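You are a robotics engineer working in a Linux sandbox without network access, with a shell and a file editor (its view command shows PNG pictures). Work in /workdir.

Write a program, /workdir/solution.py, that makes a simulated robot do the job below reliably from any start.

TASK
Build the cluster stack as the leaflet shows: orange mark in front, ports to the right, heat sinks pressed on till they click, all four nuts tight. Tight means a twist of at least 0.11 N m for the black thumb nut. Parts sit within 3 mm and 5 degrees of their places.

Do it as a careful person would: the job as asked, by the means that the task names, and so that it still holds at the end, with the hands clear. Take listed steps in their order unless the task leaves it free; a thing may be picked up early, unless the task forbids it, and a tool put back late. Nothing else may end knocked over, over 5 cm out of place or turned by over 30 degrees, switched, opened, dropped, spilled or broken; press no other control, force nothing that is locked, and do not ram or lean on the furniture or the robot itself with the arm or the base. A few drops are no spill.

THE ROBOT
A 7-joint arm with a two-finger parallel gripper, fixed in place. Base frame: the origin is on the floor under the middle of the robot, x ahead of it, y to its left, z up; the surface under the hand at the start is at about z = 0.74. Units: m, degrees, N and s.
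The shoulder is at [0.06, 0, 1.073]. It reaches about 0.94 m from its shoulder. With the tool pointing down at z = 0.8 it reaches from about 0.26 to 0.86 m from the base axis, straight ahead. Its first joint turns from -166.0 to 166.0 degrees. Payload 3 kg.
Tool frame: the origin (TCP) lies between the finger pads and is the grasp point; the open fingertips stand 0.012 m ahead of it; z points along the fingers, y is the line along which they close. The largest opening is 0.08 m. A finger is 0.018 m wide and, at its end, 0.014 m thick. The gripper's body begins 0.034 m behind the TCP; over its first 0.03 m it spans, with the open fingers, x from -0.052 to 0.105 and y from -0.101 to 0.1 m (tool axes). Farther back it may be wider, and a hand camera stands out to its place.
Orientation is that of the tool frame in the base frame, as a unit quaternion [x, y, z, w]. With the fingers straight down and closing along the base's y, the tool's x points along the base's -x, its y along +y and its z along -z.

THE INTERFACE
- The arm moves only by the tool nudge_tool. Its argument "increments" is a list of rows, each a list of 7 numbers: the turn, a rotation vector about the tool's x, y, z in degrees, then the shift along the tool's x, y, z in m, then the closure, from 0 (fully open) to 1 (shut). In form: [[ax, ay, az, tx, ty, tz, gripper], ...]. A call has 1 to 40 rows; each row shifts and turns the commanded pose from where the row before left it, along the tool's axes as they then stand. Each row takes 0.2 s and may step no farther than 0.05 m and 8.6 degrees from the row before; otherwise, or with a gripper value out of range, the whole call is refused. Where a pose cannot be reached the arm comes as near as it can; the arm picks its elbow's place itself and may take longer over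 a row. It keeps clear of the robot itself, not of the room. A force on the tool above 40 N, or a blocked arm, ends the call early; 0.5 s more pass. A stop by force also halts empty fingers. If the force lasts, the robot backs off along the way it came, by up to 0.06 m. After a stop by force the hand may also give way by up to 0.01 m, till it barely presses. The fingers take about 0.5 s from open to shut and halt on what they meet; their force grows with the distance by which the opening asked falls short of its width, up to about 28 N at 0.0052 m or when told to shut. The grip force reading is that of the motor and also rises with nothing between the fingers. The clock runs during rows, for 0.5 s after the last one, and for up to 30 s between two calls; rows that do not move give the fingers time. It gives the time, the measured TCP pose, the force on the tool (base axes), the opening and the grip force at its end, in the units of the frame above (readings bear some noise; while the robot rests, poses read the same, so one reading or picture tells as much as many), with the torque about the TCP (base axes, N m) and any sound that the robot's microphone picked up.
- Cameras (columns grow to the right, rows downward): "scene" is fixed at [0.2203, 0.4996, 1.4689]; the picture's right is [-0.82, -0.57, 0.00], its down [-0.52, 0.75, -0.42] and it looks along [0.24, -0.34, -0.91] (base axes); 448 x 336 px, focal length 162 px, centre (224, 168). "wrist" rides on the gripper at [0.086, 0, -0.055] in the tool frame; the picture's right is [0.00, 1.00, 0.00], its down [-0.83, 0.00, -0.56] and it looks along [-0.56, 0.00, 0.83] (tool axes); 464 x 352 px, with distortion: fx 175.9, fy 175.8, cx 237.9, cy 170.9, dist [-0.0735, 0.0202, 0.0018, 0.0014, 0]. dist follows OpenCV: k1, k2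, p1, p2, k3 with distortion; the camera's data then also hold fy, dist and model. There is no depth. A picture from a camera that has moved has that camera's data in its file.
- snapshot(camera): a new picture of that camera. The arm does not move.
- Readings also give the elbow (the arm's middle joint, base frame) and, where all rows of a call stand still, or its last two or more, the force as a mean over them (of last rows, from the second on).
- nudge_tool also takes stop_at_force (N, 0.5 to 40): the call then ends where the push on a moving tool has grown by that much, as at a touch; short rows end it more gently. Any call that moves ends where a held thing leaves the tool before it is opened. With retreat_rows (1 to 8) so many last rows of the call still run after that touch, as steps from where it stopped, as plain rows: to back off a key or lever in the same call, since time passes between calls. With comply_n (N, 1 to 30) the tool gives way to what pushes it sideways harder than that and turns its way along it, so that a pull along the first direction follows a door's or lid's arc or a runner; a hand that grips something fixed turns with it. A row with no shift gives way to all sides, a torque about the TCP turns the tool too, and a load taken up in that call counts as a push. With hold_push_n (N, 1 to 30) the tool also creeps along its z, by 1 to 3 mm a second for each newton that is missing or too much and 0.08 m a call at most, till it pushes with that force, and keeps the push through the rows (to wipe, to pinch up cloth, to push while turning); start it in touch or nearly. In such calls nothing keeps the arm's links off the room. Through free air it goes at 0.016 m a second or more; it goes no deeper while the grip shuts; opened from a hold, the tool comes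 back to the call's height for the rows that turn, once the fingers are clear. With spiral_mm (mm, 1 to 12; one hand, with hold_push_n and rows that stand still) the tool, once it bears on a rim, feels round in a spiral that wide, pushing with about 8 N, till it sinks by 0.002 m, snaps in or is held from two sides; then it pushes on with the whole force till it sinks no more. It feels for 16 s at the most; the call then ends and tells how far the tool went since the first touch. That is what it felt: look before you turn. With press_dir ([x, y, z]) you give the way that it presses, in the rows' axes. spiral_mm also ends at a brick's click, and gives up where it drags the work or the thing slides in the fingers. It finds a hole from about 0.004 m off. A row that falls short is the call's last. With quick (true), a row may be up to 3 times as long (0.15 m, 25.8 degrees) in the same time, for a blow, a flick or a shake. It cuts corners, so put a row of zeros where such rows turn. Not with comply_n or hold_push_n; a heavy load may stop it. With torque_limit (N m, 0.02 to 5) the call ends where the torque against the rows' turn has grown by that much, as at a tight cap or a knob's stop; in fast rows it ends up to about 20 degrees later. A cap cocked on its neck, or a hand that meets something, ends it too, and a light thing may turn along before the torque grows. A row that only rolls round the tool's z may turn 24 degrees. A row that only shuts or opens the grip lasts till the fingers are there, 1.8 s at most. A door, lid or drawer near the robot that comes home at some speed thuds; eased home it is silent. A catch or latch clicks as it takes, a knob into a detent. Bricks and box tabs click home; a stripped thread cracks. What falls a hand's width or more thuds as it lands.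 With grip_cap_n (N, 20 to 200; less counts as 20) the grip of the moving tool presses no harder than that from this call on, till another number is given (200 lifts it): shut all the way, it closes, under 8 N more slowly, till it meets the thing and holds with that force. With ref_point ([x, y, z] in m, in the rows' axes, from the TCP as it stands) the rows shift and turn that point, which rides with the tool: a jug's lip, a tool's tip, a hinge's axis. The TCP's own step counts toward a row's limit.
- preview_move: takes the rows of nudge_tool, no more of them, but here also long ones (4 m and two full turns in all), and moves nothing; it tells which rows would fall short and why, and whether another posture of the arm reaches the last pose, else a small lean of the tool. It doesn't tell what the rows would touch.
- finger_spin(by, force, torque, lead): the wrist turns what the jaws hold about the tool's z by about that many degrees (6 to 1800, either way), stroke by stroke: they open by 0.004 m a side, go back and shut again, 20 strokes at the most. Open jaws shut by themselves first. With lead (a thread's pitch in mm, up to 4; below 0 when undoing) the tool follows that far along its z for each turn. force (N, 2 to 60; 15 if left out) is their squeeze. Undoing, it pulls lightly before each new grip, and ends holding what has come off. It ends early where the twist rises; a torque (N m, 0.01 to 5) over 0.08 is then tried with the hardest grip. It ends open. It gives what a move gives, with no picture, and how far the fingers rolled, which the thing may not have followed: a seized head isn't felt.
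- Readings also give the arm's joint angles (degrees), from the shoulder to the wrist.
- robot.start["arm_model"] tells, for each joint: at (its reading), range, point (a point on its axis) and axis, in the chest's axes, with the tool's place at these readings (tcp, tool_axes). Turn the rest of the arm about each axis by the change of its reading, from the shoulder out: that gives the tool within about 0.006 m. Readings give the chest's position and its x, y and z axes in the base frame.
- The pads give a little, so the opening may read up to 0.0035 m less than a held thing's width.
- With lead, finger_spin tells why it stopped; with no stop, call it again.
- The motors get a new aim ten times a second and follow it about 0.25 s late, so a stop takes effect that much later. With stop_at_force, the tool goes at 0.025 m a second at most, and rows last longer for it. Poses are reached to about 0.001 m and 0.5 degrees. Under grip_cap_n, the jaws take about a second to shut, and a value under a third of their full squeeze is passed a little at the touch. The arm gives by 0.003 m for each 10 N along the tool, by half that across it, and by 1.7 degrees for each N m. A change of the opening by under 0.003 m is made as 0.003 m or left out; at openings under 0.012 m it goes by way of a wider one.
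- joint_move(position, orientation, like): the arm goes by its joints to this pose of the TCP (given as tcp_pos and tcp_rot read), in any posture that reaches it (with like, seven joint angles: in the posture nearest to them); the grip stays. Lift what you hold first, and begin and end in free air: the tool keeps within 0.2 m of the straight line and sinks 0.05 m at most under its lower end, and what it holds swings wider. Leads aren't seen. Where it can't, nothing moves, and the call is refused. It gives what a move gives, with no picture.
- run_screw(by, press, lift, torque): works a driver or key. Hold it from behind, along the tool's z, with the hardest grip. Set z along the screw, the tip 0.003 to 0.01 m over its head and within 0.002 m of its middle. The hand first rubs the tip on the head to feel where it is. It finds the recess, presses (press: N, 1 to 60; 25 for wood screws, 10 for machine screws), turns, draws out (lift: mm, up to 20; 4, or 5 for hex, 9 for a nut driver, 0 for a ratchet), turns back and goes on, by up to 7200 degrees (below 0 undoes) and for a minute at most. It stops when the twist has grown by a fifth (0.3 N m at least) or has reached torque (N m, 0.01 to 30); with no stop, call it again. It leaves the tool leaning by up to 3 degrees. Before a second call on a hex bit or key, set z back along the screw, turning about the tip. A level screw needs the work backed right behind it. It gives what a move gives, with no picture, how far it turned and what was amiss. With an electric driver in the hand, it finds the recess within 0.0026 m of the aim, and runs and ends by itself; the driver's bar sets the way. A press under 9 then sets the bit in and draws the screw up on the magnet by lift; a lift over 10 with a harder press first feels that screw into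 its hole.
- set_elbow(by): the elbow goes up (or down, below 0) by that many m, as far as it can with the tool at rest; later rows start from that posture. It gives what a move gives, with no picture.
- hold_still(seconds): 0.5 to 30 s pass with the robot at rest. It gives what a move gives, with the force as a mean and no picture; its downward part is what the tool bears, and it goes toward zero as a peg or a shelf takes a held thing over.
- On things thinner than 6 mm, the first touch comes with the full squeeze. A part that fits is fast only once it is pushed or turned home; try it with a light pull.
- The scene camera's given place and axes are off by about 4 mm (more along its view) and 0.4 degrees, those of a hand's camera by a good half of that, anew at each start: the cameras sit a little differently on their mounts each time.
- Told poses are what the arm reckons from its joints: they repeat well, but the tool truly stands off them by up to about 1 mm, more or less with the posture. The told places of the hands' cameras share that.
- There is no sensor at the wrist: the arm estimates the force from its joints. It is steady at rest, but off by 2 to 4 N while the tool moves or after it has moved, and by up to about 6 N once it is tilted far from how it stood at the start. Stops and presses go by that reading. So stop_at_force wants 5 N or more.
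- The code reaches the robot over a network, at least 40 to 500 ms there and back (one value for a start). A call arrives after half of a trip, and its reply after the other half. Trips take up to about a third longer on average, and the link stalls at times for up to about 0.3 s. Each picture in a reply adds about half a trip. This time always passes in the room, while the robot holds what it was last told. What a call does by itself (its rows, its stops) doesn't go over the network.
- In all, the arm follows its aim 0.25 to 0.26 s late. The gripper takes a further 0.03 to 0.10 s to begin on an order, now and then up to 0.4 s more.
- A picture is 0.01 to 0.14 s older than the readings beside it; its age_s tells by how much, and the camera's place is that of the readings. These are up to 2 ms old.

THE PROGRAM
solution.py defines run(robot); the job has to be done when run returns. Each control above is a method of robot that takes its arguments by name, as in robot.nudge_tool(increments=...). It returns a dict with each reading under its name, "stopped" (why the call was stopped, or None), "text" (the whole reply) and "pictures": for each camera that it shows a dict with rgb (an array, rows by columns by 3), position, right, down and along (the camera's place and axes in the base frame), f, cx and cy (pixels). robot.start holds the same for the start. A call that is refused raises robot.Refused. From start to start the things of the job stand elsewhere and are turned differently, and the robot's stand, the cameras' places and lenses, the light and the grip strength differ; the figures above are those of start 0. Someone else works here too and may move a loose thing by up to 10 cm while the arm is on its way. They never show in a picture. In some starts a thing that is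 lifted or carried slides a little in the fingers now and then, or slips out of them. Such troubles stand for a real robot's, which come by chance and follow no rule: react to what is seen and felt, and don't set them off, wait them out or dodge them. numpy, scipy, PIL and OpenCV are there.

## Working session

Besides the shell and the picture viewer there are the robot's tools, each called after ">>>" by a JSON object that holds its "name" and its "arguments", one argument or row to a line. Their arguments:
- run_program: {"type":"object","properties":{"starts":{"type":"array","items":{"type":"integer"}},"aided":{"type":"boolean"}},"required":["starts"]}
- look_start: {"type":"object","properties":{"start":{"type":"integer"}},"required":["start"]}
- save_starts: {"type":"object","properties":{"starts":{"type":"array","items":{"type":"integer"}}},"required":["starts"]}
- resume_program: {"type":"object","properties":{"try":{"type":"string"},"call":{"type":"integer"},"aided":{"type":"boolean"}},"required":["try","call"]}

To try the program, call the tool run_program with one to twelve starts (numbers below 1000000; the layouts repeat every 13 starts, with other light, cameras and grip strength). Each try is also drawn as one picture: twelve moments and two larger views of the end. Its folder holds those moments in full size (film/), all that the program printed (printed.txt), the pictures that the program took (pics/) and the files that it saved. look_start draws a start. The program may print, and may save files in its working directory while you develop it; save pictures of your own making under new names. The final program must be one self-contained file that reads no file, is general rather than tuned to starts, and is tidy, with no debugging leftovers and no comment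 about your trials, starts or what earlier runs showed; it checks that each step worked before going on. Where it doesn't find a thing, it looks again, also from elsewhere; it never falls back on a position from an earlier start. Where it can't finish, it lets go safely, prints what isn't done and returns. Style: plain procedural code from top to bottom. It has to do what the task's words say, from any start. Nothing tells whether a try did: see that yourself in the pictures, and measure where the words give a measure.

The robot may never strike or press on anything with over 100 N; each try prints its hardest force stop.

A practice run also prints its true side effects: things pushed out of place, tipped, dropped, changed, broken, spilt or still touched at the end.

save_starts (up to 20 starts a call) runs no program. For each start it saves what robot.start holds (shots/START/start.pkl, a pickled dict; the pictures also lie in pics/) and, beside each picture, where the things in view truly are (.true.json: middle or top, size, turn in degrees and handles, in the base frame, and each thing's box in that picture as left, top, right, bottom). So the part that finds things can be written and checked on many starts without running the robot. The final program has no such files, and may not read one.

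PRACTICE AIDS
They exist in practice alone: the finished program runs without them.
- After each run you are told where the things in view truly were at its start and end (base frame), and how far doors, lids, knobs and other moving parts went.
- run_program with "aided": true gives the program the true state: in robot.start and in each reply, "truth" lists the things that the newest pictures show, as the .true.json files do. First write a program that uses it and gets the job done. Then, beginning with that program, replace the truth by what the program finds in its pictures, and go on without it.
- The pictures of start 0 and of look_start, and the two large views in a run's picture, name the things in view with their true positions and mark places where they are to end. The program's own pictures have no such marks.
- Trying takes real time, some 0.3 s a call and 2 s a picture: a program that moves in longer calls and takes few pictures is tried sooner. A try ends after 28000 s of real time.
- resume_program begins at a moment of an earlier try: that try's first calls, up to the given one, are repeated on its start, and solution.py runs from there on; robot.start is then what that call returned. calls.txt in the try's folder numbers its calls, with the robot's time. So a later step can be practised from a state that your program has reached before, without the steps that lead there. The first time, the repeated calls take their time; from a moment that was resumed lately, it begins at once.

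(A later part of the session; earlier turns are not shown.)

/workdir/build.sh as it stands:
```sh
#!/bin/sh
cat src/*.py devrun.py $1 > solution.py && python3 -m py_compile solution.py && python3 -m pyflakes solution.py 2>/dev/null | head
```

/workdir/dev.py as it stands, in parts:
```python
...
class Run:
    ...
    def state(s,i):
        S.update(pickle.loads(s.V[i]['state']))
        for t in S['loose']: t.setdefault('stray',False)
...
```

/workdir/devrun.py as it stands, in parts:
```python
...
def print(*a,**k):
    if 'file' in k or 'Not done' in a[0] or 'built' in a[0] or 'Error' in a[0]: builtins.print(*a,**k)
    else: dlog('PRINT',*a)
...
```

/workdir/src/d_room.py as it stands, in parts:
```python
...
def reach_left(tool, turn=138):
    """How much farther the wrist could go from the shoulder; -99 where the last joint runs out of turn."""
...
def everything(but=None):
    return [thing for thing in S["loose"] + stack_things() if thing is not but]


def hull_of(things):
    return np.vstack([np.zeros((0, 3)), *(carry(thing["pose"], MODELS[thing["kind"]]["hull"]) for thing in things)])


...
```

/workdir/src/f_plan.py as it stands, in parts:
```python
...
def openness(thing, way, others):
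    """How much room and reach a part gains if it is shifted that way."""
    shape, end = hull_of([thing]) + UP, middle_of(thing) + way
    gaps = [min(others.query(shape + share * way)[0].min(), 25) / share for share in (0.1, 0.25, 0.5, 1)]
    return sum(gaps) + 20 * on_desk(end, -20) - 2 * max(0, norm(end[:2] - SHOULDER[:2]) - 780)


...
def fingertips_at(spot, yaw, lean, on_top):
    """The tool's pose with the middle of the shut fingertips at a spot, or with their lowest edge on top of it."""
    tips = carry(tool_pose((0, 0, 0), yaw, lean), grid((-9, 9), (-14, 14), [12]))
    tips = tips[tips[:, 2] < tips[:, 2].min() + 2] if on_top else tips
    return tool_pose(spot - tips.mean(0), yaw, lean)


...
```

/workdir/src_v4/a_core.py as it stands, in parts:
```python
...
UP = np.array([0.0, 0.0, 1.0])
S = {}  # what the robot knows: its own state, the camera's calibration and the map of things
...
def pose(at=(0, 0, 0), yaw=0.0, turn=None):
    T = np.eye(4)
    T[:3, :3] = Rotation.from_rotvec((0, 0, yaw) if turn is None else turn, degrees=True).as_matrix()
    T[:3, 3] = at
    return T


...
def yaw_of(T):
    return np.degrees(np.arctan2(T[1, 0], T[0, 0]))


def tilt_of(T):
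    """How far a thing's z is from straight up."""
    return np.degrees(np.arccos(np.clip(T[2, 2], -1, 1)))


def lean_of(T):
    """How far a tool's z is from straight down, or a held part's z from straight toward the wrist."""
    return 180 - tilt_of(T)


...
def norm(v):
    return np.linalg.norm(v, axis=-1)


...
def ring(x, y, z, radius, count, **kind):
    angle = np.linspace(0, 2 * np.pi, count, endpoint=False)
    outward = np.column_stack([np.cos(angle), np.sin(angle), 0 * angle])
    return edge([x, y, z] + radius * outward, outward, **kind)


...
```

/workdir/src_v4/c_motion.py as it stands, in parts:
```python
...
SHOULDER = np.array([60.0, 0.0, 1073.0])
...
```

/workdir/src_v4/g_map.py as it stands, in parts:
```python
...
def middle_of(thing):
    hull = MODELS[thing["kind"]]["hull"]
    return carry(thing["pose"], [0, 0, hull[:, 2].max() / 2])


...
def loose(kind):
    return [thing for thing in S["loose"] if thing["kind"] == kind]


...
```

```bash
cd /workdir && cat c224b.py; echo ----; cat dev.py; echo ----; cat devrun.py; echo; cat src/d_room.py
```

```text
from dev import *
import dev
dev.in_reach=lambda T: lean_of(T)<15 or reach_left(T@pose((0,0,-30)))>4
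S.update(pickle.load(open('s224.pk','rb'))); th=loose('cover')[0]
t=time.time(); p=plan_drag(th); print(time.time()-t)
if p: 
    way,tool,low=p; print(way,tool,lean_of(tool),reach_left(tool),over_table(tool,0),tool_angles(tool))
----
import pickle,glob,mont,time
exec(''.join(open(f).read() for f in sorted(glob.glob('/workdir/src/[a-y]_*.py'))))
np.set_printoptions(precision=2,suppress=True,linewidth=200)
def oldview(p):
    t=p['tcp']; T=np.eye(4); T[:3,:3]=Rotation.from_quat(t['tcp_rot']).as_matrix(); T[:3,3]=1000*np.array(t['tcp_pos'])
    v=make_view(p,T,t['width']*1000); v['truth']=p.get('truth'); v['tag']=p.get('tag'); return v
def draw(view,items,s=3,blockers=(),crop=None):
    im=cv2.resize(np.uint8(255*(view['rgb'][:,:,::-1]/255)**0.8),None,fx=s,fy=s,interpolation=cv2.INTER_CUBIC)
    allp=[]
    for model,T in items:
        rows,px,n=probes(view,model,T,blockers)
        if not len(rows): continue
        off,cl=find_edges(view,rows,px,n,2); allp.append(px)
        for p,o,c in zip(px,off,cl):
            cv2.circle(im,tuple(np.int32(((p+.5)*s-.5)*16)),20,(0,255,255) if c>.3 and abs(o)<.8 else (0,0,255),-1,cv2.LINE_AA,4)
    if crop and allp:
        c=np.vstack(allp); c=((c.min(0)+c.max(0))/2+.5)*s
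        im=cv2.getRectSubPix(im,(crop,crop),(float(round(c[0]))-.5,float(round(c[1]))-.5))
    return im
def lensinfo(): return np.r_[S['lens_shift'][:3,3],turn_of(S['lens_shift'])]
def load(run):
    d=glob.glob('/workdir/runs/%03d_*'%run)[0] if isinstance(run,int) else run
    V=pickle.load(open(d+'/views.pkl','rb'))
    for v in V: v['rgb']=np.float32(v['rgb'] if v['rgb'].ndim==3 else cv2.imdecode(v['rgb'],1)); v.setdefault('held',[])
    S['lens_shift']=V[-1]['lens']; return V
def resid(views,model,T,blockers=()):
    o=[];c=[]
    for v in views:
        rows,px,n=probes(v,model,T,blockers)
        if len(rows): a,b=find_edges(v,rows,px,n,1.5); o.append(a); c.append(b*rows[:,13])
    o=np.concatenate(o);c=np.concatenate(c); return np.sqrt(np.sum(c*np.minimum(o*o,.5))/c.sum()),np.sum(c*o)/c.sum()
def ortho(v,T,z,w,h,s=8):
    g=grid(np.arange(h/2,-h/2,-1/s),np.arange(-w/2,w/2,1/s))[:,::-1]
    px=project(v,carry(T,np.c_[g,np.full(len(g),z)]))
    im=sample(v['rgb'],px,cv2.INTER_CUBIC).reshape(int(h*s),int(w*s),3)
    return np.uint8(255*(np.clip(im[:,:,::-1],0,255)/255)**.8).copy()
def survey_data(L):
    d=glob.glob('/workdir/runs/02[12]_start%d'%(13+L))[0]; V=load(d); tr,B=pickle.load(open(d+'/truth.pkl','rb')); return V,tr,B
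def bgr(v): return np.uint8(v['rgb'][:,:,::-1])
NAMES={'base':'cluster base','green':'green node board','blue':'blue node board','cover':'vented cover','spacer':'white spacer','sink':'clip-on heat sink','nut':'black thumb nut'}
def truths(L):
    import maps
    V,tr,B=survey_data(L); out=[]
    for t in tr+maps.things(L):
        if not any(u['name']==t['name'] and norm(np.array(u['centre'])-t['centre'])<.006 for u in out): out.append(t)
    return out
def tposes(tr,kind):
    return [pose([t['centre'][0]*1000,t['centre'][1]*1000,t['foot_top_z'][0]*1000],t['yaw']) for t in tr if t['name']==NAMES.get(kind,kind)]
def mosaic(V,mid,half,z,cell):
    st=np.arange(half,-half,-cell); g=grid(mid[0]+st,mid[1]+st,[z]); A=0;W=1e-9
    for v in V:
        px=project(v,g); w=(worth(v,g)*sample(colours(v),px)[:,-1]/255.*((g-eye(v)[:3,3])@eye(v)[:3,2]>20))[:,None]**2
        A=A+sample(v['rgb'],px)*w; W=W+w
    return np.uint8((A/W).reshape(len(st),len(st),3)[:,:,::-1]).copy()
def drawmap(V,things,mid,half=450,cell=2,z=750):
    im=mosaic(V,mid,half,z,cell)
    for t in things:
        h=carry(t['pose'],MODELS[t['kind']]['hull']); h=h[h[:,2]<790]
        c=cv2.convexHull(np.int32(np.c_[mid[1]+half-h[:,1],mid[0]+half-h[:,0]]/cell)); cv2.polylines(im,[c],True,(255,0,255),1)
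    return im

class Run:
    def __init__(s,n,start=None):
        s.d=sorted(glob.glob('/workdir/runs/%03d_start%s'%(n,'*' if start is None else start)))[0]; s.V=[]
        if glob.glob(s.d+'/views.pkl'): s.V=pickle.load(open(s.d+'/views.pkl','rb')); return
        f=open(s.d+'/views.pk2','rb')
        try:
            while 1: s.V.append(pickle.load(f))
        except Exception: pass
    def __getitem__(s,i):
        if isinstance(i,slice): return [s[k] for k in range(*i.indices(len(s.V)))]
        v=dict(s.V[i]); v['rgb']=np.float32(cv2.imdecode(v['rgb'],1)); v['n']=i; return v
    def state(s,i):
        S.update(pickle.loads(s.V[i]['state']))
        for t in S['loose']: t.setdefault('stray',False)
    def show(s,idx,cols=4,scale=1,out='v/a.png'): mont.mont([bgr(s[i]) for i in idx],out,cols,scale)
----


# ---- dev logging (not part of the final program)
import pickle,time,traceback,resource
np.set_printoptions(precision=1,suppress=True,linewidth=200)
LOG=[]; DEV={'tag':[],'truths':[],'calls':0,'t0':time.time(),'log':open('log.txt','w'),'views':open('views.pk2','wb')}
def dlog(*a): print('%4d %4.0f'%(DEV['calls'],S['reply']['t']),'  '*len(DEV['tag']),*a,file=DEV['log'],flush=True)
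class Spy:
    def __init__(s,r): s.r=r; s.start=r.start; s.Refused=r.Refused
    def __getattr__(s,k):
        f=getattr(s.r,k)
        def g(**kw):
            DEV['calls']+=1; r=f(**kw)
            if k=='snapshot': DEV['truth']=r.get('truth'); DEV['truths'].append(DEV['truth'])
            elif k=='preview_move': DEV.get('pv',0)<6 and dlog('preview',r['text'][:200]); DEV['pv']=DEV.get('pv',0)+1
            elif r.get('stopped') or 'heard' in r or ('out of reach' in r['text'] and k!='set_elbow') or k=='finger_spin' or 'torque_limit' in kw:
                dlog('!',k,str(r.get('stopped'))[:70],r.get('heard',''),'REACH' if 'out of reach' in r['text'] else '','F',r['ft_force'],'w',r['width'],'at',np.array(r['tcp_pos'])*1000,r.get('fingers rolled',''),'q7',r['joint angles'][6],'Tz',S['reply']['ft_torque'][2],r['ft_torque'][2])
            return r
        return g
_look=look
def look():
    v=_look()
    LOG.append(0); pickle.dump(dict({k:x for k,x in v.items() if k!='colours'},rgb=cv2.imencode('.jpg',np.uint8(v['rgb']),[cv2.IMWRITE_JPEG_QUALITY,98,cv2.IMWRITE_JPEG_SAMPLING_FACTOR,cv2.IMWRITE_JPEG_SAMPLING_FACTOR_444])[1],tag='/'.join(DEV['tag']),call=DEV['calls'],lens=S['lens_shift'],truth=DEV.get('truth'),state=state()),DEV['views'])
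    v['n']=len(LOG)-1
    return v
def state(): return pickle.dumps({k:S.get(k) for k in('lens_shift','mount','table','desk','base','stack','loose','held','astray','gain','closure','aim')})
def sT(T): return 'None' if T is None else '%s y%.1f t%.1f'%(T[:3,3],yaw_of(T),tilt_of(T))
NAMES={'green':'green node board','blue':'blue node board','cover':'vented cover','spacer':'white spacer','sink':'clip-on heat sink','nut':'black thumb nut'}
def tru(x):
    L=[t for tr in DEV['truths'][-4:] for t in tr or [] if t['name']==NAMES.get(x['kind'])]
    if not L or not x['stray']: return ''
    t=min(L,key=lambda t:norm(np.array(t['centre'])*1000-middle_of(x))); return ' |true d%s t%s y%s'%(np.array(t['centre'])*1000-middle_of(x),t['tilt'],t['yaw'])
def show(x):
    if isinstance(x,np.ndarray) and x.shape==(4,4): return sT(x)
    if isinstance(x,dict) and 'pose' in x: return '%s%s %s s%.2f%s'%('STRAY '*x['stray'],x['kind'],sT(x['pose']),x.get('score',0),tru(x))
    if isinstance(x,dict) and 'grip' in x: return 'grasp w%d slant%.0f lean%.0f lead%.1f r%d k%d  gap%.1f reach%.0f c%.1f'%(x['width'],lean_of(x['grip']),lean_of(x['tool']),x['lead'],x['roll'],x['skew'],x['gap'],reach_left(x['tool']),x['cost'])
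    if isinstance(x,tuple): return ' '.join(map(show,x))
    if isinstance(x,(float,np.floating)): return '%.2f'%x
    if isinstance(x,list): return '[%d]'%len(x)
    return str(x)
def spy(name,before=None,after=None):
    f=globals()[name]
    def g(*a,**k):
        if before: dlog(name,'v%d'%len(LOG),before(*a))
        DEV['tag'].append(name)
        try: r=f(*a,**k)
        except Mishap as e:
            if not getattr(e,'said',0): dlog('MISHAP',e,'v%d'%len(LOG)); e.said=1
            raise
        finally: DEV['tag'].pop()
        if after: dlog(name,'->',after(r,*a))
        return r
    globals()[name]=g
R=lambda r,*a:show(r)
def mapline(*a): return ' '.join('%s(%.0f,%.0f|%.1f)'%(t['kind'][:3],*t['pose'][:2,3],t['score']) for t in S['loose'])
spy('calibrate',None,lambda r,b:'%s %s lens %s %s'%(r,show(b),S['lens_shift'][:3,3],turn_of(S['lens_shift'])))
spy('survey',show,mapline); spy('locate',None,R); spy('gets_shut_in'); _pg=plan_grasp; spy('plan_grasp',None,R); _pg2=plan_grasp; plan_grasp=lambda *a,**k:(_pg if "gets_shut_in" in DEV["tag"] else _pg2)(*a,**k); spy('take'); spy('put_aside',lambda *a:'')
spy('install',lambda k,s:'%s %s real %.0f'%(k,s[:3,3],time.time()-DEV['t0'])); spy('fit_stack',None,lambda r,v:'v%d n%d %s %.2f'%(v[-1]['n'],len(v),sT(inv(S['base']['pose'])@r[0]),r[1]))
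_tg=track_grip
def track_grip(v):
    g0=S['held']['grip']; DEV['sups']=[]; _tg(v); g=S['held']['grip']; h=MODELS[S['held']['kind']]['hull']; r=norm(carry(g,h)-carry(g0,h)).max(),max(DEV['sups']+[0])
    if r[0]>.7 or r[1]<.6 or DEV['tag'][-1:]==['take']: dlog('grip v%d moved %.2f sup %.2f %s lean %.1f'%(v[-1]['n'],*r,g[:3,3],lean_of(g)))
_fe=fit_edges
def fit_edges(*a,**k):
    r=_fe(*a,**k); DEV.setdefault('sups',[]).append(r[1]); return r
spy('line_up',None,lambda r,*a:'v%d'%len(LOG)); spy('find_astray',lambda:show(S['astray']),lambda r:show(S['loose'][-1])); spy('search',show,mapline)
spy('detect_strays',None,lambda r,V,k,*a:'v%d-%d '%(V[0]['n'],V[-1]['n'])+' ; '.join(map(show,r[:3])))
_fs=fit_seated
def fit_seated(V,k,*a):
    DEV['sups']=[]; r=_fs(V,k,*a); dlog('fit_seated -> v%d %s %s %.2f'%(V[-1]['n'],k,sT(r),max(DEV['sups'][:3]))); return r
spy('lower_onto'); spy('press',None,lambda r,m:'%s'%r); spy('press_on_top',lambda *a:''); spy('spin',None,R); spy('tighten',show); spy('turn_to_front',lambda:'')
spy('drag',show); spy('plan_drag',None,lambda r,t:r and '%s %s lean %.0f'%(r[0],r[1][:3,3],lean_of(r[1]))); spy('recover',lambda:''); spy('feel_grip',lambda:''); spy('make_room')
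_run=run
import builtins
def print(*a,**k):
    if 'file' in k or 'Not done' in a[0] or 'built' in a[0] or 'Error' in a[0]: builtins.print(*a,**k)
    else: dlog('PRINT',*a)
def run(robot):
    try: _run(Spy(robot))
    except Exception: DEV['log'].write(traceback.format_exc()); print(traceback.format_exc()[-600:])
    finally:
        DEV['views'].close(); dlog('end real %.0f cpu %.0f mem %d'%(time.time()-DEV['t0'],time.process_time(),resource.getrusage(0).ru_maxrss/1e3))



# ---------------------------------------------------------------- keeping clear and in reach

BODY = np.array([box(-18, 18, -104, 104, -300, -33), box(-33, 33, -104, 104, -300, -57),
                 box(-54, 0, -21, 21, -300, -44), box(0, 106, -28, 28, -300, -57),
                 box(68, 106, -24, 24, -300, -36), box(-60, 60, -60, 60, -300, -110)], float)
CORNERS = grid((0, 1), (0, 1), (0, 1))


def hand_boxes(opening):
    fingers = finger_boxes(opening)
    fingers[:, 0, 2] = -36
    return np.concatenate([fingers, BODY])


def gap_to(boxes, points):
    """The least distance between points and boxes; below 0 where a point is inside."""
    beyond = np.maximum(boxes[:, 0] - points[:, None], points[:, None] - boxes[:, 1])
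    deepest = np.min(np.maximum(np.maximum(beyond[..., 0], beyond[..., 1]), beyond[..., 2]), initial=99.0)
    return deepest if deepest < 0 else np.sqrt(np.min(np.maximum(beyond, 0) ** 2 @ np.ones(3), initial=1e4))


def clearance(tool, opening, points):
    """The least gap between the hand and points, as far as it is under 15."""
    x, y, z = (local := carry(inv(tool), points)).T
    fingers = (np.abs(x) < 26) & (np.abs(y) < opening / 2 + 42) & (z < 27)
    body = (np.abs(x - 23) < 98) & (np.abs(y) < 119) & (z < -18)
    return min(gap_to(hand_boxes(opening)[:6], local[fingers]), gap_to(BODY, local[body]), 15)


def corners_of(boxes):
    return boxes[:, :1] + CORNERS * (boxes[:, 1:] - boxes[:, :1])


def over_table(tool, opening):
    """How far the hand's lowest corner is above the table."""
    return carry(tool, corners_of(hand_boxes(opening)))[..., 2].min() - S["table"]


def reach_left(tool, turn=138):
    """How much farther the wrist could go from the shoulder; -99 where the last joint runs out of turn."""
    if abs(tool_angles(tool)[0] - bearing(tool[:3, 3]) - 45) > turn:
        return -99.0
    way = tool[:3, 3] - 207 * tool[:3, 2] - SHOULDER
    along = way @ tool[:3, 2]
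    return 717 - np.hypot(along, norm(way - along * tool[:3, 2]) - 88)


def in_reach(tool):
    """Whether the arm can stand ready before a pose and then take it; where the hand leans far, the arm is asked."""
    if lean_of(tool) < 15:
        return True
    ready = tool @ pose((0, 0, -30))
    rows = rows_for([*line(S["aim"], ready, 80, 20), tool])
    return reach_left(ready) > 4 and "short by" not in S["robot"].preview_move(increments=rows)["text"]


def stack_things():
    base = S["base"]
    return [base, *({"kind": kind, "pose": base["pose"] @ seat} for kind, seat in S["stack"])] if base else []


def everything(but=None):
    return [thing for thing in S["loose"] + stack_things() if thing is not but]


def hull_of(things):
    return np.vstack([np.zeros((0, 3)), *(carry(thing["pose"], MODELS[thing["kind"]]["hull"]) for thing in things)])


def held_thing(tool):
    return new_thing(S["held"]["kind"], tool @ S["held"]["grip"])


def forget(things):
    S["loose"] = [thing for thing in S["loose"] if not any(thing is other for other in things)]


def room(tool, points):
    """The least gap round the hand and what it holds."""
    points = points[points[:, 2] > tool[2, 3] - 130]
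    gap = min(clearance(tool, S["opening"], points), over_table(tool, S["opening"]))
    for T, boxes in held_blockers(tool):
        near = points[norm(points - T[:3, 3]) < 90]
        gap = min(gap, gap_to(boxes, carry(inv(T), near)), carry(T, corners_of(boxes))[..., 2].min() - S["table"])
    return gap


def outward(at):
    return unit(np.array([at[0] - SHOULDER[0], at[1] - SHOULDER[1], 0.0]))


def clear_height(tool, least, points):
    return next((z for z in np.arange(least, 1110, 8) if room(shifted(tool, (z - tool[2, 3]) * UP), points) > 10), 1e4)


def crossing(corners, least, points):
    """Poses along the corners, each raised till it is clear, with ramps before and behind."""
    across = [corners[0], *(T for a, b in zip(corners, corners[1:]) for T in line(a, b, 13, 4))]
    heights = np.array([clear_height(T, least, points) for T in across])
    heights[[0, -1]] = np.maximum(heights[[0, -1]], (corners[0][2, 3], corners[-1][2, 3]))
    apart = np.abs(np.subtract.outer(range(len(across)), range(len(across))))
    heights = np.max(heights - 15 * np.maximum(apart - 2, 0), axis=1)
    return [shifted(T, (z - T[2, 3]) * UP) for T, z in zip(across, heights)]


def unwind_wrist():
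    """After a far lean the wrist may come back the wrong way round. High over the desk its joints set it right."""
    at = S["tool"][:3, 3]
    rise = max(0, S["table"] + 230 - at[2])
    move(nudged(S["aim"], np.array([0, 0, rise, *(rise / 8 * np.cross(outward(at), UP))])), step=15)
    goal = tool_pose(at_bearing(bearing(at), 500, S["table"] + 300), bearing(at))
    note(S["robot"].joint_move(position=(goal[:3, 3] / 1000).tolist(), like=[float(bearing(at)), -10, 0, 130, 0, 60, 0],
                               orientation=Rotation.from_matrix(goal[:3, :3]).as_quat().tolist()))
    S["aim"] = S["tool"]


def go(goal):
    """Rises as far as it must, crosses over and comes straight down to the goal. A held part is carried low."""
    if abs(S["reply"]["joint angles"][4]) > 100:
        unwind_wrist()
    points, start = hull_of(everything()), S["aim"]
    least = max(start[2, 3], goal[2, 3])
    if S["held"]:
        least = start[2, 3] + S["table"] + 34 - hull_of([held_thing(start)])[:, 2].min()
    across, reach = None, -60
    for back in (0, 80, 200):
        inner = [shifted(T, -back * outward(T[:3, 3])) for T in (start, goal)] if back else []
        way = crossing([start, *inner, goal], least, points)
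        if (left := min(reach_left(T, 180) for T in way)) > reach + 1:
            across, reach = way, left
        if reach > -1:
            break
    need(across, "there is no clear way")
    path = [*line(start, across[0], 25), *across[::2], across[-1], *line(across[-1], goal, 25)]
    if not follow(path):
        near = norm((goal - S["tool"])[:3, 3]) < 40 and abs(S["reply"]["joint angles"][4]) < 155
        need(near and not S["reply"]["stopped"], "the arm was stopped on its way")


def viewpoint(target, radius, turn, height):
    """A clear pose, about height above the target and turned by turn, from which the camera sees round it."""
    things, out = everything(), outward(target)
    points, sights = hull_of(things), ring(*target, radius, 12)[:, :3]
    blockers = blockers_of([thing for thing in things if 50 < norm(thing["pose"][:2, 3] - target[:2]) < 200])
    choices = sorted(grid((0, 20, 40, 65, 100), (0, 30, 60, 100, 150), (0, 14, 28), (0, 35)), key=lambda c: c.sum())
    for share in (0.8, 0.4):
        for rise, back, lean, beyond in choices:
            T = tool_pose(target + (height + rise) * UP - back * out, bearing(target) + turn, lean * np.cross(out, UP))
            T = T @ pose((-beyond, 0, 0))
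            view = dict(S["view"], tool=T, told=T @ S["mount"], held=held_blockers(T), opening=S["opening"])
            reached = reach_left(T) > 6 and norm(T[:2, 3]) > 270
            if reached and in_sight(view, sights, blockers).mean() > share and room(T, points) > 14:
                return T
    return None


def look_round(target, radius, height):
    """Pictures of a place from three sides, the nearest first. After each mishap they are other sides."""
    turns = np.array([-65, 20, 105]) + (0, 25, -15, 45)[S["mishaps"] % 4]
    now, views = tool_angles(S["aim"])[0] - bearing(S["aim"][:3, 3]), []
    for turn in turns if abs(turns[0] - now) < abs(turns[-1] - now) else turns[::-1]:
        T = viewpoint(target, radius, turn, height)
        if T is not None:
            go(T)
            if abs(S["reply"]["joint angles"][2]) > 25:
                note(S["robot"].set_elbow(by=0.3))
            views.append(look())
    need(views, "there is no place to look from")
    return views
```

```bash
cd /workdir && cat > c224c.py <<'E'
from dev import *
import dev
dev.in_reach=lambda T: lean_of(T)<15 or reach_left(T@pose((0,0,-30)))>4
r=Run(36,224); print(len(r.V)); r.state(len(r.V)-1)
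for t in S['loose']: print(t['kind'],t['pose'][:3,3],yaw_of(t['pose']),tilt_of(t['pose']))
th=loose('cover')[0]
points=hull_of(everything(but=th)); others=cKDTree(points)
ways=sorted(ring(0,0,0,44,24)[:,:3],key=lambda w:-openness(th,w,others))
for w in ways: print(w,round(openness(th,w,others),1))
print(norm(middle_of(th)[:2]-SHOULDER[:2]))
for lean in (0,15,22,30,38,45):
    best=max(reach_left(fingertips_at(middle_of(th)+2*UP,yaw,ax,True)) for yaw in range(0,360,15) for ax in ring(0,0,0,lean,8)[:,:3]); print(lean,best)
E
python3 c224c.py; tail -20 runs/036_start224/log.txt
```

```text
26
leaflet [989.63  88.02 740.  ] -94.05029925111792 0.0
rest [894.99 -42.93 740.  ] 101.63491826013761 0.0
nut [ 652.06 -213.97  740.  ] 0.0 0.0
nut [ 744.6  -228.84  740.  ] 0.0 0.0
nut [635.38 -33.27 740.  ] 0.0 0.0
nut [ 703.66 -134.4   740.  ] 0.0 0.0
cover [891.31 -32.37 748.41] 104.15359501998785 17.17396719765046
[-42.5  -11.39   0.  ] 17.4
[-38.11  22.     0.  ] 13.6
[-44.   0.   0.] 13.2
[-42.5   11.39   0.  ] 12.3
[-38.11 -22.     0.  ] 7.7
[-31.11  31.11   0.  ] -8.3
[-31.11 -31.11   0.  ] -18.3
[-22.    38.11   0.  ] -24.1
[-22.   -38.11   0.  ] -34.2
[-11.39  42.5    0.  ] -50.9
[-11.39 -42.5    0.  ] -53.0
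[ 0. 44.  0.] -75.6
[ -0. -44.   0.] -80.9
[11.39 42.5   0.  ] -99.0
[ 11.39 -42.5    0.  ] -105.6
[22.   38.11  0.  ] -113.7
[ 22.   -38.11   0.  ] -126.0
[31.11 31.11  0.  ] -134.0
[ 31.11 -31.11   0.  ] -142.1
[38.11 22.    0.  ] -151.0
[44.  0.  0.] -155.6
[ 38.11 -22.     0.  ] -157.6
[ 42.5  -11.39   0.  ] -159.6
[42.5  11.39  0.  ] -162.9
832.5080395073184
0 -34.41860697035179
15 5.917656939993208
22 23.922143832612733
30 40.51820354159793
38 51.77713430546305
45 56.862410874014586
         ~~~~^^^^^^^^^^^^
  File "solution.py", line 2062, in run
    undone = build()
  File "solution.py", line 2155, in build
    if not keep_trying(kind,14,install,kind,seat): return [kind]
           ~~~~~~~~~~~^^^^^^^^^^^^^^^^^^^^^^^^^^^
  File "solution.py", line 2015, in keep_trying
    step(*arguments)
    ~~~~^^^^^^^^^^^^
  File "solution.py", line 2110, in g
    try: r=f(*a,**k)
           ~^^^^^^^^
  File "solution.py", line 1976, in install
    fetch(kind, seat)
    ~~~~~^^^^^^^^^^^^
  File "solution.py", line 1734, in fetch
    grasp = grasp or plan_grasp(thing, seat, shallow=True)
                     ~~~~~~~~~~^^^^^^^^^^^^^^^^^^^^^^^^^^^
TypeError: <lambda>() got an unexpected keyword argument 'shallow'
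  62 1049  end real 687 cpu 12 mem 196
```

```bash
cd /workdir && head -30 runs/036_start224/log.txt | cut -c1-220; sed -n 1,130p src/b_models.py
```

```text
   9  956  fit_stack -> v3 n3 [-0.   0.3  0.1] y-0.1 t0.0 0.80
   9  956  survey v4 330
  39  998    fit_stack -> v15 n4 [-0.1 -0.1  0. ] y0.2 t0.0 0.76
  39  998  survey -> lea(990,88|0.9) cov(935,-33|1.8) res(895,-43|0.7) nut(652,-214|1.9) nut(745,-229|1.9) nut(635,-33|1.6) nut(704,-134|1.5)
  39  998  install v19 cover [ 0.   0.  69.2] real 648
  45 1014    locate -> cover [935.3 -32.4 748.4] y104.2 t17.2 s1.98
  45 1014    plan_grasp -> None
  45 1014    drag v22 cover [935.3 -32.4 748.4] y104.2 t17.2 s1.98
  46 1014        preview every row is in reach
  46 1014      plan_drag -> [-44.   0.   0.] [923.  -43.4 776.2] lean 30
  62 1049      fit_stack -> v25 n3 [-0.1 -0.1 -0.1] y0.3 t0.0 0.86
  62 1049    locate -> cover [940.  -32.  739.9] y103.1 t0.2 s1.99
  62 1049    plan_grasp -> None
  62 1049    drag v26 cover [940.  -32.  739.9] y103.1 t0.2 s1.99
  62 1049      plan_drag -> None
Traceback (most recent call last):
  File "solution.py", line 2143, in run
    try: _run(Spy(robot))
         ~~~~^^^^^^^^^^^^
  File "solution.py", line 2062, in run
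    undone = build()
  File "solution.py", line 2155, in build
    if not keep_trying(kind,14,install,kind,seat): return [kind]
           ~~~~~~~~~~~^^^^^^^^^^^^^^^^^^^^^^^^^^^
  File "solution.py", line 2015, in keep_trying
    step(*arguments)
    ~~~~^^^^^^^^^^^^
  File "solution.py", line 2110, in g
    try: r=f(*a,**k)
           ~^^^^^^^^


# ---------------------------------------------------------------- the parts
# Every part has its origin in the middle of its underside.

RODS = np.array([(39, 22), (-39, 22), (-39, -22), (39, -22)], float)
ROD_TIP, STANDOFF, PCB, SPACER, COVER, NUT, SINK = 82.0, 22.0, 1.6, 22.0, 4.0, 11.0, 15.0
KNURL = 8.55  # the radius of a nut's outline
CHIP = np.array([-8.0, -2.0, PCB + 2.2])
DARK, LIGHT = (-1, -1, -1), (1, 1, 1)
PLAIN, BLACK, WHITE, SHINY, DOTTED, ORANGE, GREEN, BLUE, PALE, MARK, WOOD = range(11)


def skin(boxes, pitch=4.0):
    """Points on the faces of boxes."""
    parts = []
    for low, high in np.array(boxes, float):
        points = grid(*(np.linspace(a, b, int(np.ceil((b - a) / pitch)) + 1) for a, b in zip(low, high)))
        parts.append(points[np.any((points == low) | (points == high), axis=1)])
    return np.vstack(parts)


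def drum(x, y, radius, low, high):
    heights = np.linspace(low, high, int((high - low) / 4) + 2)
    return np.vstack([[x, y, high], *(ring(x, y, z, radius, max(4, round(2 * radius)))[:, :3] for z in heights)])


def column(x, y, half, low, high):
    return box(x - half, x + half, y - half, y + half, low, high)


def paint(points, colour, weight):
    """Rows of: point, colour, weight. With a weight below 0 the points must not have that colour."""
    return np.column_stack([points[:, :3], np.tile([colour, weight / len(points)], (len(points), 1))])


def patch(x0, x1, y0, y1, z, colour, weight, pitch=6.0):
    xs, ys = (np.linspace(a, b, round((b - a) / pitch) + 1) for a, b in ((x0, x1), (y0, y1)))
    return paint(grid(xs, ys, [z]), colour, weight)


def part(stencil, boxes, edges=(), posts=(), hull=None):
    """Colours to look for, boxes that hide what lies behind, edges and round posts to fit, points to keep off."""
    return {"stencil": np.vstack(stencil), "boxes": np.array(boxes, float), "posts": list(posts),
            "edges": np.vstack([np.zeros((0, 14)), *edges]), "hull": skin(boxes) if hull is None else hull}


def base_model():
    plate = rim(0, 0, 12, 120, 82, corner=14, pitch=7)
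    stencil = [paint(plate, PLAIN, 0.55), patch(-9, 9, -42, -38, 12, MARK, 0.45, 4), paint(plate, WOOD, -0.25),
               paint(rim(0, 0, 8, 144, 106, pitch=8), PLAIN, -0.55), paint(rim(0, -43, 12, 36, 18), MARK, -0.35)]
    edges = [rim(0, 0, 11.4, 128.6, 90.7, corner=11, wall=11, weight=0.6),
             rim(0, -40.15, 12.15, 24.3, 9.3, pitch=2, colour=(1, 0.3, -0.6)),
             *(ring(x, y, STANDOFF, 4.25, 12, colour=(1, 1, -0.3)) for x, y in RODS)]
    boxes = [box(-64, 64, -45, 45, 0, 11), *(column(x, y, 1.2, STANDOFF, 81) for x, y in RODS),
             *(column(x, y, 2.5, 11, STANDOFF) for x, y in RODS)]
    hull = np.vstack([skin([box(-65, 65, -46, 46, 0, 12)], 6), *(drum(x, y, 2, STANDOFF, ROD_TIP) for x, y in RODS),
                      *(drum(x, y, 4.5, 12, STANDOFF) for x, y in RODS)])
    return part(stencil, boxes, edges, [(x, y, 2.0, 72, 79, LIGHT) for x, y in RODS], hull)


def board_model(colour, gold):
    stencil = [patch(6, 21, -18, 17, PCB, colour, 0.3), patch(-30, 4, 12, 17, PCB, colour, 0.15),
               patch(-30, 4, -20, -16, PCB, colour, 0.15), patch(-44, -32, 10, 15, PCB, colour, 0.1),
               patch(-44, -32, -15, -10, PCB, colour, 0.1), patch(26, 32, 19, 27, PCB, colour, 0.1, 4),
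               patch(19, 32, -27, -19, PCB, colour, 0.1, 4),
               paint(rim(0, 0, 0, 99, 65, pitch=6), colour, -0.45), patch(30, 45, -12, 12, PCB + 15, colour, -0.25),
               patch(-15, -1, -9, 5, CHIP[2], colour, -0.2), patch(-25, 20, 24, 24, PCB + 8.5, colour, -0.1)]
    edges = [rim(0, 0, PCB - 0.4, 92.4, 58.4, pitch=4, wall=0.6, weight=0.4),
             *(ring(x, y, PCB, 4.3, 14, colour=gold) for x, y in RODS),
             rim(-8, -2, CHIP[2], 20.8, 21, weight=0.5), rim(-34.1, 0, PCB + 1.5, 12, 14, weight=0.5),
             rim(37.5, 7.8, PCB + 15, 21, 14.3, colour=LIGHT, weight=0.4),
             rim(37.5, -7.7, PCB + 13.2, 21, 14.6, colour=LIGHT, weight=0.4)]
    boxes = [box(-46, 46, -29, 29, 0, PCB - 0.5), box(27, 48, 0.5, 15, 0, PCB + 15),
             box(27, 48, -15, -0.5, 0, PCB + 13.2), box(-28, 23, 21.5, 26.5, 0, PCB + 8.5),
             box(-28, 15, -29, -22.5, 0, PCB + 3)]
    return part(stencil, boxes, edges)


def cover_model():
    stencil = [paint(rim(0, 0, COVER, 86, 52, pitch=6), ORANGE, 1), paint(rim(0, 0, 2, 101, 67, pitch=6), ORANGE, -1)]
    edges = [rim(0, 0, COVER, 92, 58, wall=COVER, weight=0.6),
             *(ring(x, y, COVER, 2.3, 12, colour=DARK) for x, y in RODS)]
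    return part(stencil, [box(-46, 46, -29, 29, 0, COVER)], edges)


def sink_model():
    stencil = [patch(-11, 11, -11, 11, SINK, PLAIN, 1, 3.7), paint(rim(0, 0, 11, 36, 36), PLAIN, -1)]
    edges = [rim(x, y, SINK, 2.95, 2.95, corner=0, colour=LIGHT) for x, y in 4.86 * (grid(range(6), range(6)) - 2.5)]
    return part(stencil, [column(0, 0, 13.5, 0, SINK)], edges)


def spacer_model():
    stencil = [paint(ring(0, 0, SPACER, 4.2, 12), WHITE, 1), paint(ring(0, 0, SPACER, 10, 16), WHITE, -1)]
    edges = [ring(0, 0, SPACER, 6, 24), ring(0, 0, SPACER, 2.3, 12, colour=DARK), ring(0, 0, 0, 6, 16, weight=0.4)]
    return part(stencil, [column(0, 0, 4.2, 0, SPACER)], edges, [(0, 0, 6, 3, SPACER - 2, (0, 0, 0))],
                drum(0, 0, 6, 0, SPACER))


def nut_model():
    stencil = [paint(ring(0, 0, NUT, 6, 12), BLACK, 1), paint(ring(0, 0, NUT, 13.5, 16), BLACK, -1)]
    edges = [ring(0, 0, NUT, KNURL, 32, wall=NUT), ring(0, 0, NUT, 2, 10, colour=DARK)]
    return part(stencil, [column(0, 0, 5.8, 0, NUT)], edges, [(0, 0, KNURL, 2, NUT - 2, DARK)], drum(0, 0, 9, 0, NUT))


def rest_model():
    stencil = [paint(rim(0, 0, 5, 350, 26, pitch=10), PALE, 1), paint(rim(0, 0, 3, 374, 50, pitch=10), PALE, -1)]
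    return part(stencil, [box(-180, 180, -18, 18, 0, 5)], hull=skin([box(-182, 182, -18, 18, 0, 16)]))


def tray_model():
    inside, outside = rim(0, 0, 15, 190, 190, pitch=14), rim(0, 0, 15, 240, 240, pitch=14)
    stencil = [paint(inside, WHITE, 0.5), paint(inside, PLAIN, 0.5), paint(outside, PLAIN, -1)]
    return part(stencil, [column(0, 0, 108, 0, 8)], hull=skin([column(0, 0, 108, 0, 24)], 8))


def leaflet_model():
    """It stands on its x axis and leans back toward its y."""
    lean = pose(turn=(55, 0, 0))
    along = np.linspace(-200, 200, 31)
    stencil = [paint(carry(lean, grid(along, [8, 20], [0])), WHITE, 0.6), paint(grid(along, [-10], [0]), WHITE, -0.7),
               paint(carry(lean, grid(along, [110, 220], [0])), PLAIN, 0.4),
               paint(carry(lean, grid([-224, 224], [0, 12, 24], [0])), WHITE, -0.3)]
    face = carry(lean, grid(np.arange(-240, 241, 10), np.arange(0, 330, 10), [4]))
    return part(stencil, [box(-210, 210, 40, 190, 0, 50), box(-210, 210, 100, 190, 0, 130)], hull=face)


MODELS = {"base": base_model(), "green": board_model(GREEN, (1, 0, -0.4)), "blue": board_model(BLUE, (1, 0.5, -1)),
          "cover": cover_model(), "sink": sink_model(), "spacer": spacer_model(), "nut": nut_model(),
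          "rest": rest_model(), "tray": tray_model(), "leaflet": leaflet_model()}
```

```bash
cd /workdir && sh build.sh body_res.py && echo ok
```

```text
ok
```

>>> {"name": "resume_program", "arguments": {
  "try": "035_start224",
  "call": 560
}}

```text
start 224: the program ran to its end; ended at 1105 s after 177 calls; force stops 0; side effects: none; picture: runs/038_start224/film.png
truly, at the start (base frame, m): cluster base middle [0.726, 0.013, 0.781], turned 78.0 degrees; green node board middle [0.882, -0.201, 0.757], turned -74.0 degrees; white spacer middle [0.621, 0.233, 0.751], turned 29.0 degrees; white spacer middle [0.576, 0.048, 0.751], turned 153.0 degrees; white spacer middle [0.652, 0.255, 0.751], turned -105.0 degrees; white spacer middle [0.652, -0.096, 0.751], turned 60.0 degrees; blue node board middle [0.741, -0.166, 0.749], turned -113.0 degrees; white spacer middle [0.864, 0.216, 0.751], turned 139.0 degrees; white spacer middle [0.62, -0.11, 0.751], turned -155.0 degrees; white spacer middle [0.841, 0.183, 0.751], turned -75.0 degrees; white spacer middle [0.665, 0.15, 0.751], turned 107.0 degrees; vented cover middle [0.894, -0.045, 0.758], turned -79.0 degrees; clip-on heat sink middle [0.796, -0.113, 0.747], turned -120.0 degrees; clip-on heat sink middle [0.852, -0.249, 0.747], turned 103.0 degrees; black thumb nut middle [0.636, -0.033, 0.745], turned -93.0 degrees; black thumb nut middle [0.704, -0.134, 0.745], turned -15.0 degrees
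truly, at the end (base frame, m): cluster base middle [0.726, 0.013, 0.781], turned 78.0 degrees; green node board middle [0.727, 0.014, 0.771], turned 78.0 degrees; white spacer middle [0.696, -0.021, 0.798], turned -126.0 degrees; blue node board middle [0.727, 0.014, 0.794], turned 78.0 degrees; vented cover middle [0.726, 0.013, 0.811], turned -101.0 degrees; clip-on heat sink middle [0.727, 0.005, 0.795], turned 78.0 degrees; black thumb nut middle [0.636, -0.033, 0.745], turned -93.0 degrees; black thumb nut middle [0.704, -0.134, 0.745], turned -15.0 degrees; black thumb nut middle [0.745, -0.229, 0.745], turned -62.0 degrees; black thumb nut middle [0.653, -0.214, 0.745], turned -88.0 degrees; board rest middle [0.894, -0.045, 0.748], turned -79.0 degrees; cluster leaflet middle [1.094, 0.09, 0.873], turned -94.0 degrees
truly, parts that move: kitchen scale tare button slides from 0 (shut) to 2 (open) mm: -0 at the start, -0 to -0 on the way, -0 at the end
The stack is built and its nuts are tight.
```

```bash
cd /workdir && cut -c1-200 runs/038_start224/log.txt | head -70
```

```text
   8  869  fit_stack -> v3 n3 [0.1 0.2 0.1] y-0.0 t0.0 0.78
   8  869  survey v4 330
  38  912    fit_stack -> v15 n4 [-0.3 -0.   0.1] y0.1 t0.0 0.77
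  38  912  survey -> lea(990,88|0.9) cov(893,-45|2.0) res(895,-42|0.7) nut(652,-214|1.9) nut(745,-229|1.9) nut(704,-134|1.6) nut(635,-33|1.6)
  38  912  install v19 cover [ 0.   0.  69.2] real 632
  45  929      fit_stack -> v21 n3 [-0.2 -0.1 -0.1] y0.2 t0.0 0.86
  45  929    locate -> cover [893.2 -45.  756.1] y101.4 t0.2 s1.98
  45  929    plan_grasp -> grasp w58 slant10 lean11 lead6.5 r10 k0  gap15.0 reach2 c6.6
  56  942      grip v25 moved 0.76 sup 0.99 [28.4  0.6  5.7] lean 10.6
  58  945        fit_stack -> v26 n1 [-0.8  0.5  0. ] y-0.1 t0.0 0.87
  60  946      line_up -> v28
  61  946      ! nudge_tool stopped in row 9: the force on the tool changed by as much as was aske   F [-0.3, -0.2, 1.1] w 0.0567 at [731.   41.6 825.4]  q7 -59.0 Tz 0.38 0.36
  69  962      fit_stack -> v30 n3 [ 0.  -1.8  0.1] y-0.5 t0.0 0.68
  71  968        fit_stack -> v31 n1 [-0.9  1.2  0. ] y0.5 t0.0 1.00
  75  970      line_up -> v34
  76  970      ! nudge_tool stopped in row 8: the force on the tool changed by as much as was aske   F [0.8, -0.9, 0.1] w 0.0567 at [733.8  41.5 827.5]  q7 -58.4 Tz 0.28 0.36
  78  973        fit_stack -> v34 n1 [-0.9  1.1  0. ] y0.3 t0.0 1.00
  88  979      line_up -> v40
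  89  979      ! nudge_tool stopped in row 6: the force on the tool changed by as much as was aske   F [-1.3, -0.6, 0.1] w 0.0564 at [733.8  41.1 827.7]  q7 -58.3 Tz 0.28 0.34
  91  982        fit_stack -> v40 n1 [-0.8  1.4 -0. ] y0.3 t0.0 1.00
  95  984      line_up -> v43
  96  984      ! nudge_tool stopped in row 5: the force on the tool changed by as much as was aske   F [0.4, -1.1, -0.8] w 0.0564 at [732.   41.3 827.1]  q7 -58.2 Tz 0.21 0.17
 104  999      fit_stack -> v45 n3 [ 0.1 -0.   0. ] y-0.3 t0.0 0.55
 106 1005        fit_stack -> v46 n1 [-0.6  1.3  0. ] y0.4 t0.0 1.00
 108 1006      line_up -> v48
 109 1006      ! nudge_tool stopped in row 7: the force on the tool changed by as much as was aske   F [0.5, -1.5, 0.0] w 0.0564 at [733.1  39.7 827.7]  q7 -58.4 Tz 0.16 0.15
 111 1009        fit_stack -> v48 n1 [-0.9  1.4 -0. ] y0.3 t0.0 1.00
 117 1013      line_up -> v52
 118 1013      ! nudge_tool stopped in row 7: the force on the tool changed by as much as was aske   F [-0.1, 0.1, -0.2] w 0.0564 at [733.1  42.4 827.4]  q7 -58.6 Tz 0.25 0.27
 120 1016        fit_stack -> v52 n1 [-0.8  2.4  0. ] y0.5 t0.0 0.90
 122 1017      line_up -> v54
 123 1017      ! nudge_tool stopped in row 5: the force on the tool changed by as much as was aske   F [1.3, -2.2, -0.5] w 0.0564 at [731.8  40.7 827. ]  q7 -58.2 Tz 0.33 0.39
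 124 1020      MISHAP it does not go on v54
 124 1020  PRINT cover: it does not go on
 124 1020  recover v54 
 126 1023    put_aside v54 
 131 1034  install v55 cover [ 0.   0.  69.2] real 844
 138 1044    locate -> cover [675.6 205.8 740.4] y159.7 t0.1 s1.89
 138 1044    plan_grasp -> grasp w58 slant0 lean0 lead6.5 r0 k0  gap15.0 reach144 c0.9
 151 1062      grip v62 moved 0.47 sup 1.00 [-0.8  0.1 12.4] lean 0.4
 153 1066        fit_stack -> v63 n1 [-0.  1. -0.] y0.4 t0.0 0.92
 155 1067      line_up -> v65
 156 1067      ! nudge_tool stopped in row 7: the force on the tool changed by as much as was aske   F [0.4, -0.7, 0.6] w 0.057 at [727.2  11.6 834.6]  q7 -71.3 Tz 0.11 0.01
 163 1081      fit_stack -> v67 n3 [-0.3  2.  -0. ] y0.5 t0.0 0.76
 165 1087        fit_stack -> v68 n1 [ 0.  -0.8 -0. ] y0.0 t0.0 0.96
 167 1088      line_up -> v70
 176 1103    fit_stack -> v72 n3 [ 0.3 -0.2  0.1] y-0.5 t0.0 0.77
 176 1103    fit_seated -> v72 cover [-0.6  0.1 -0. ] y0.7 t0.2 0.86
 177 1105  end real 920 cpu 12 mem 196
```

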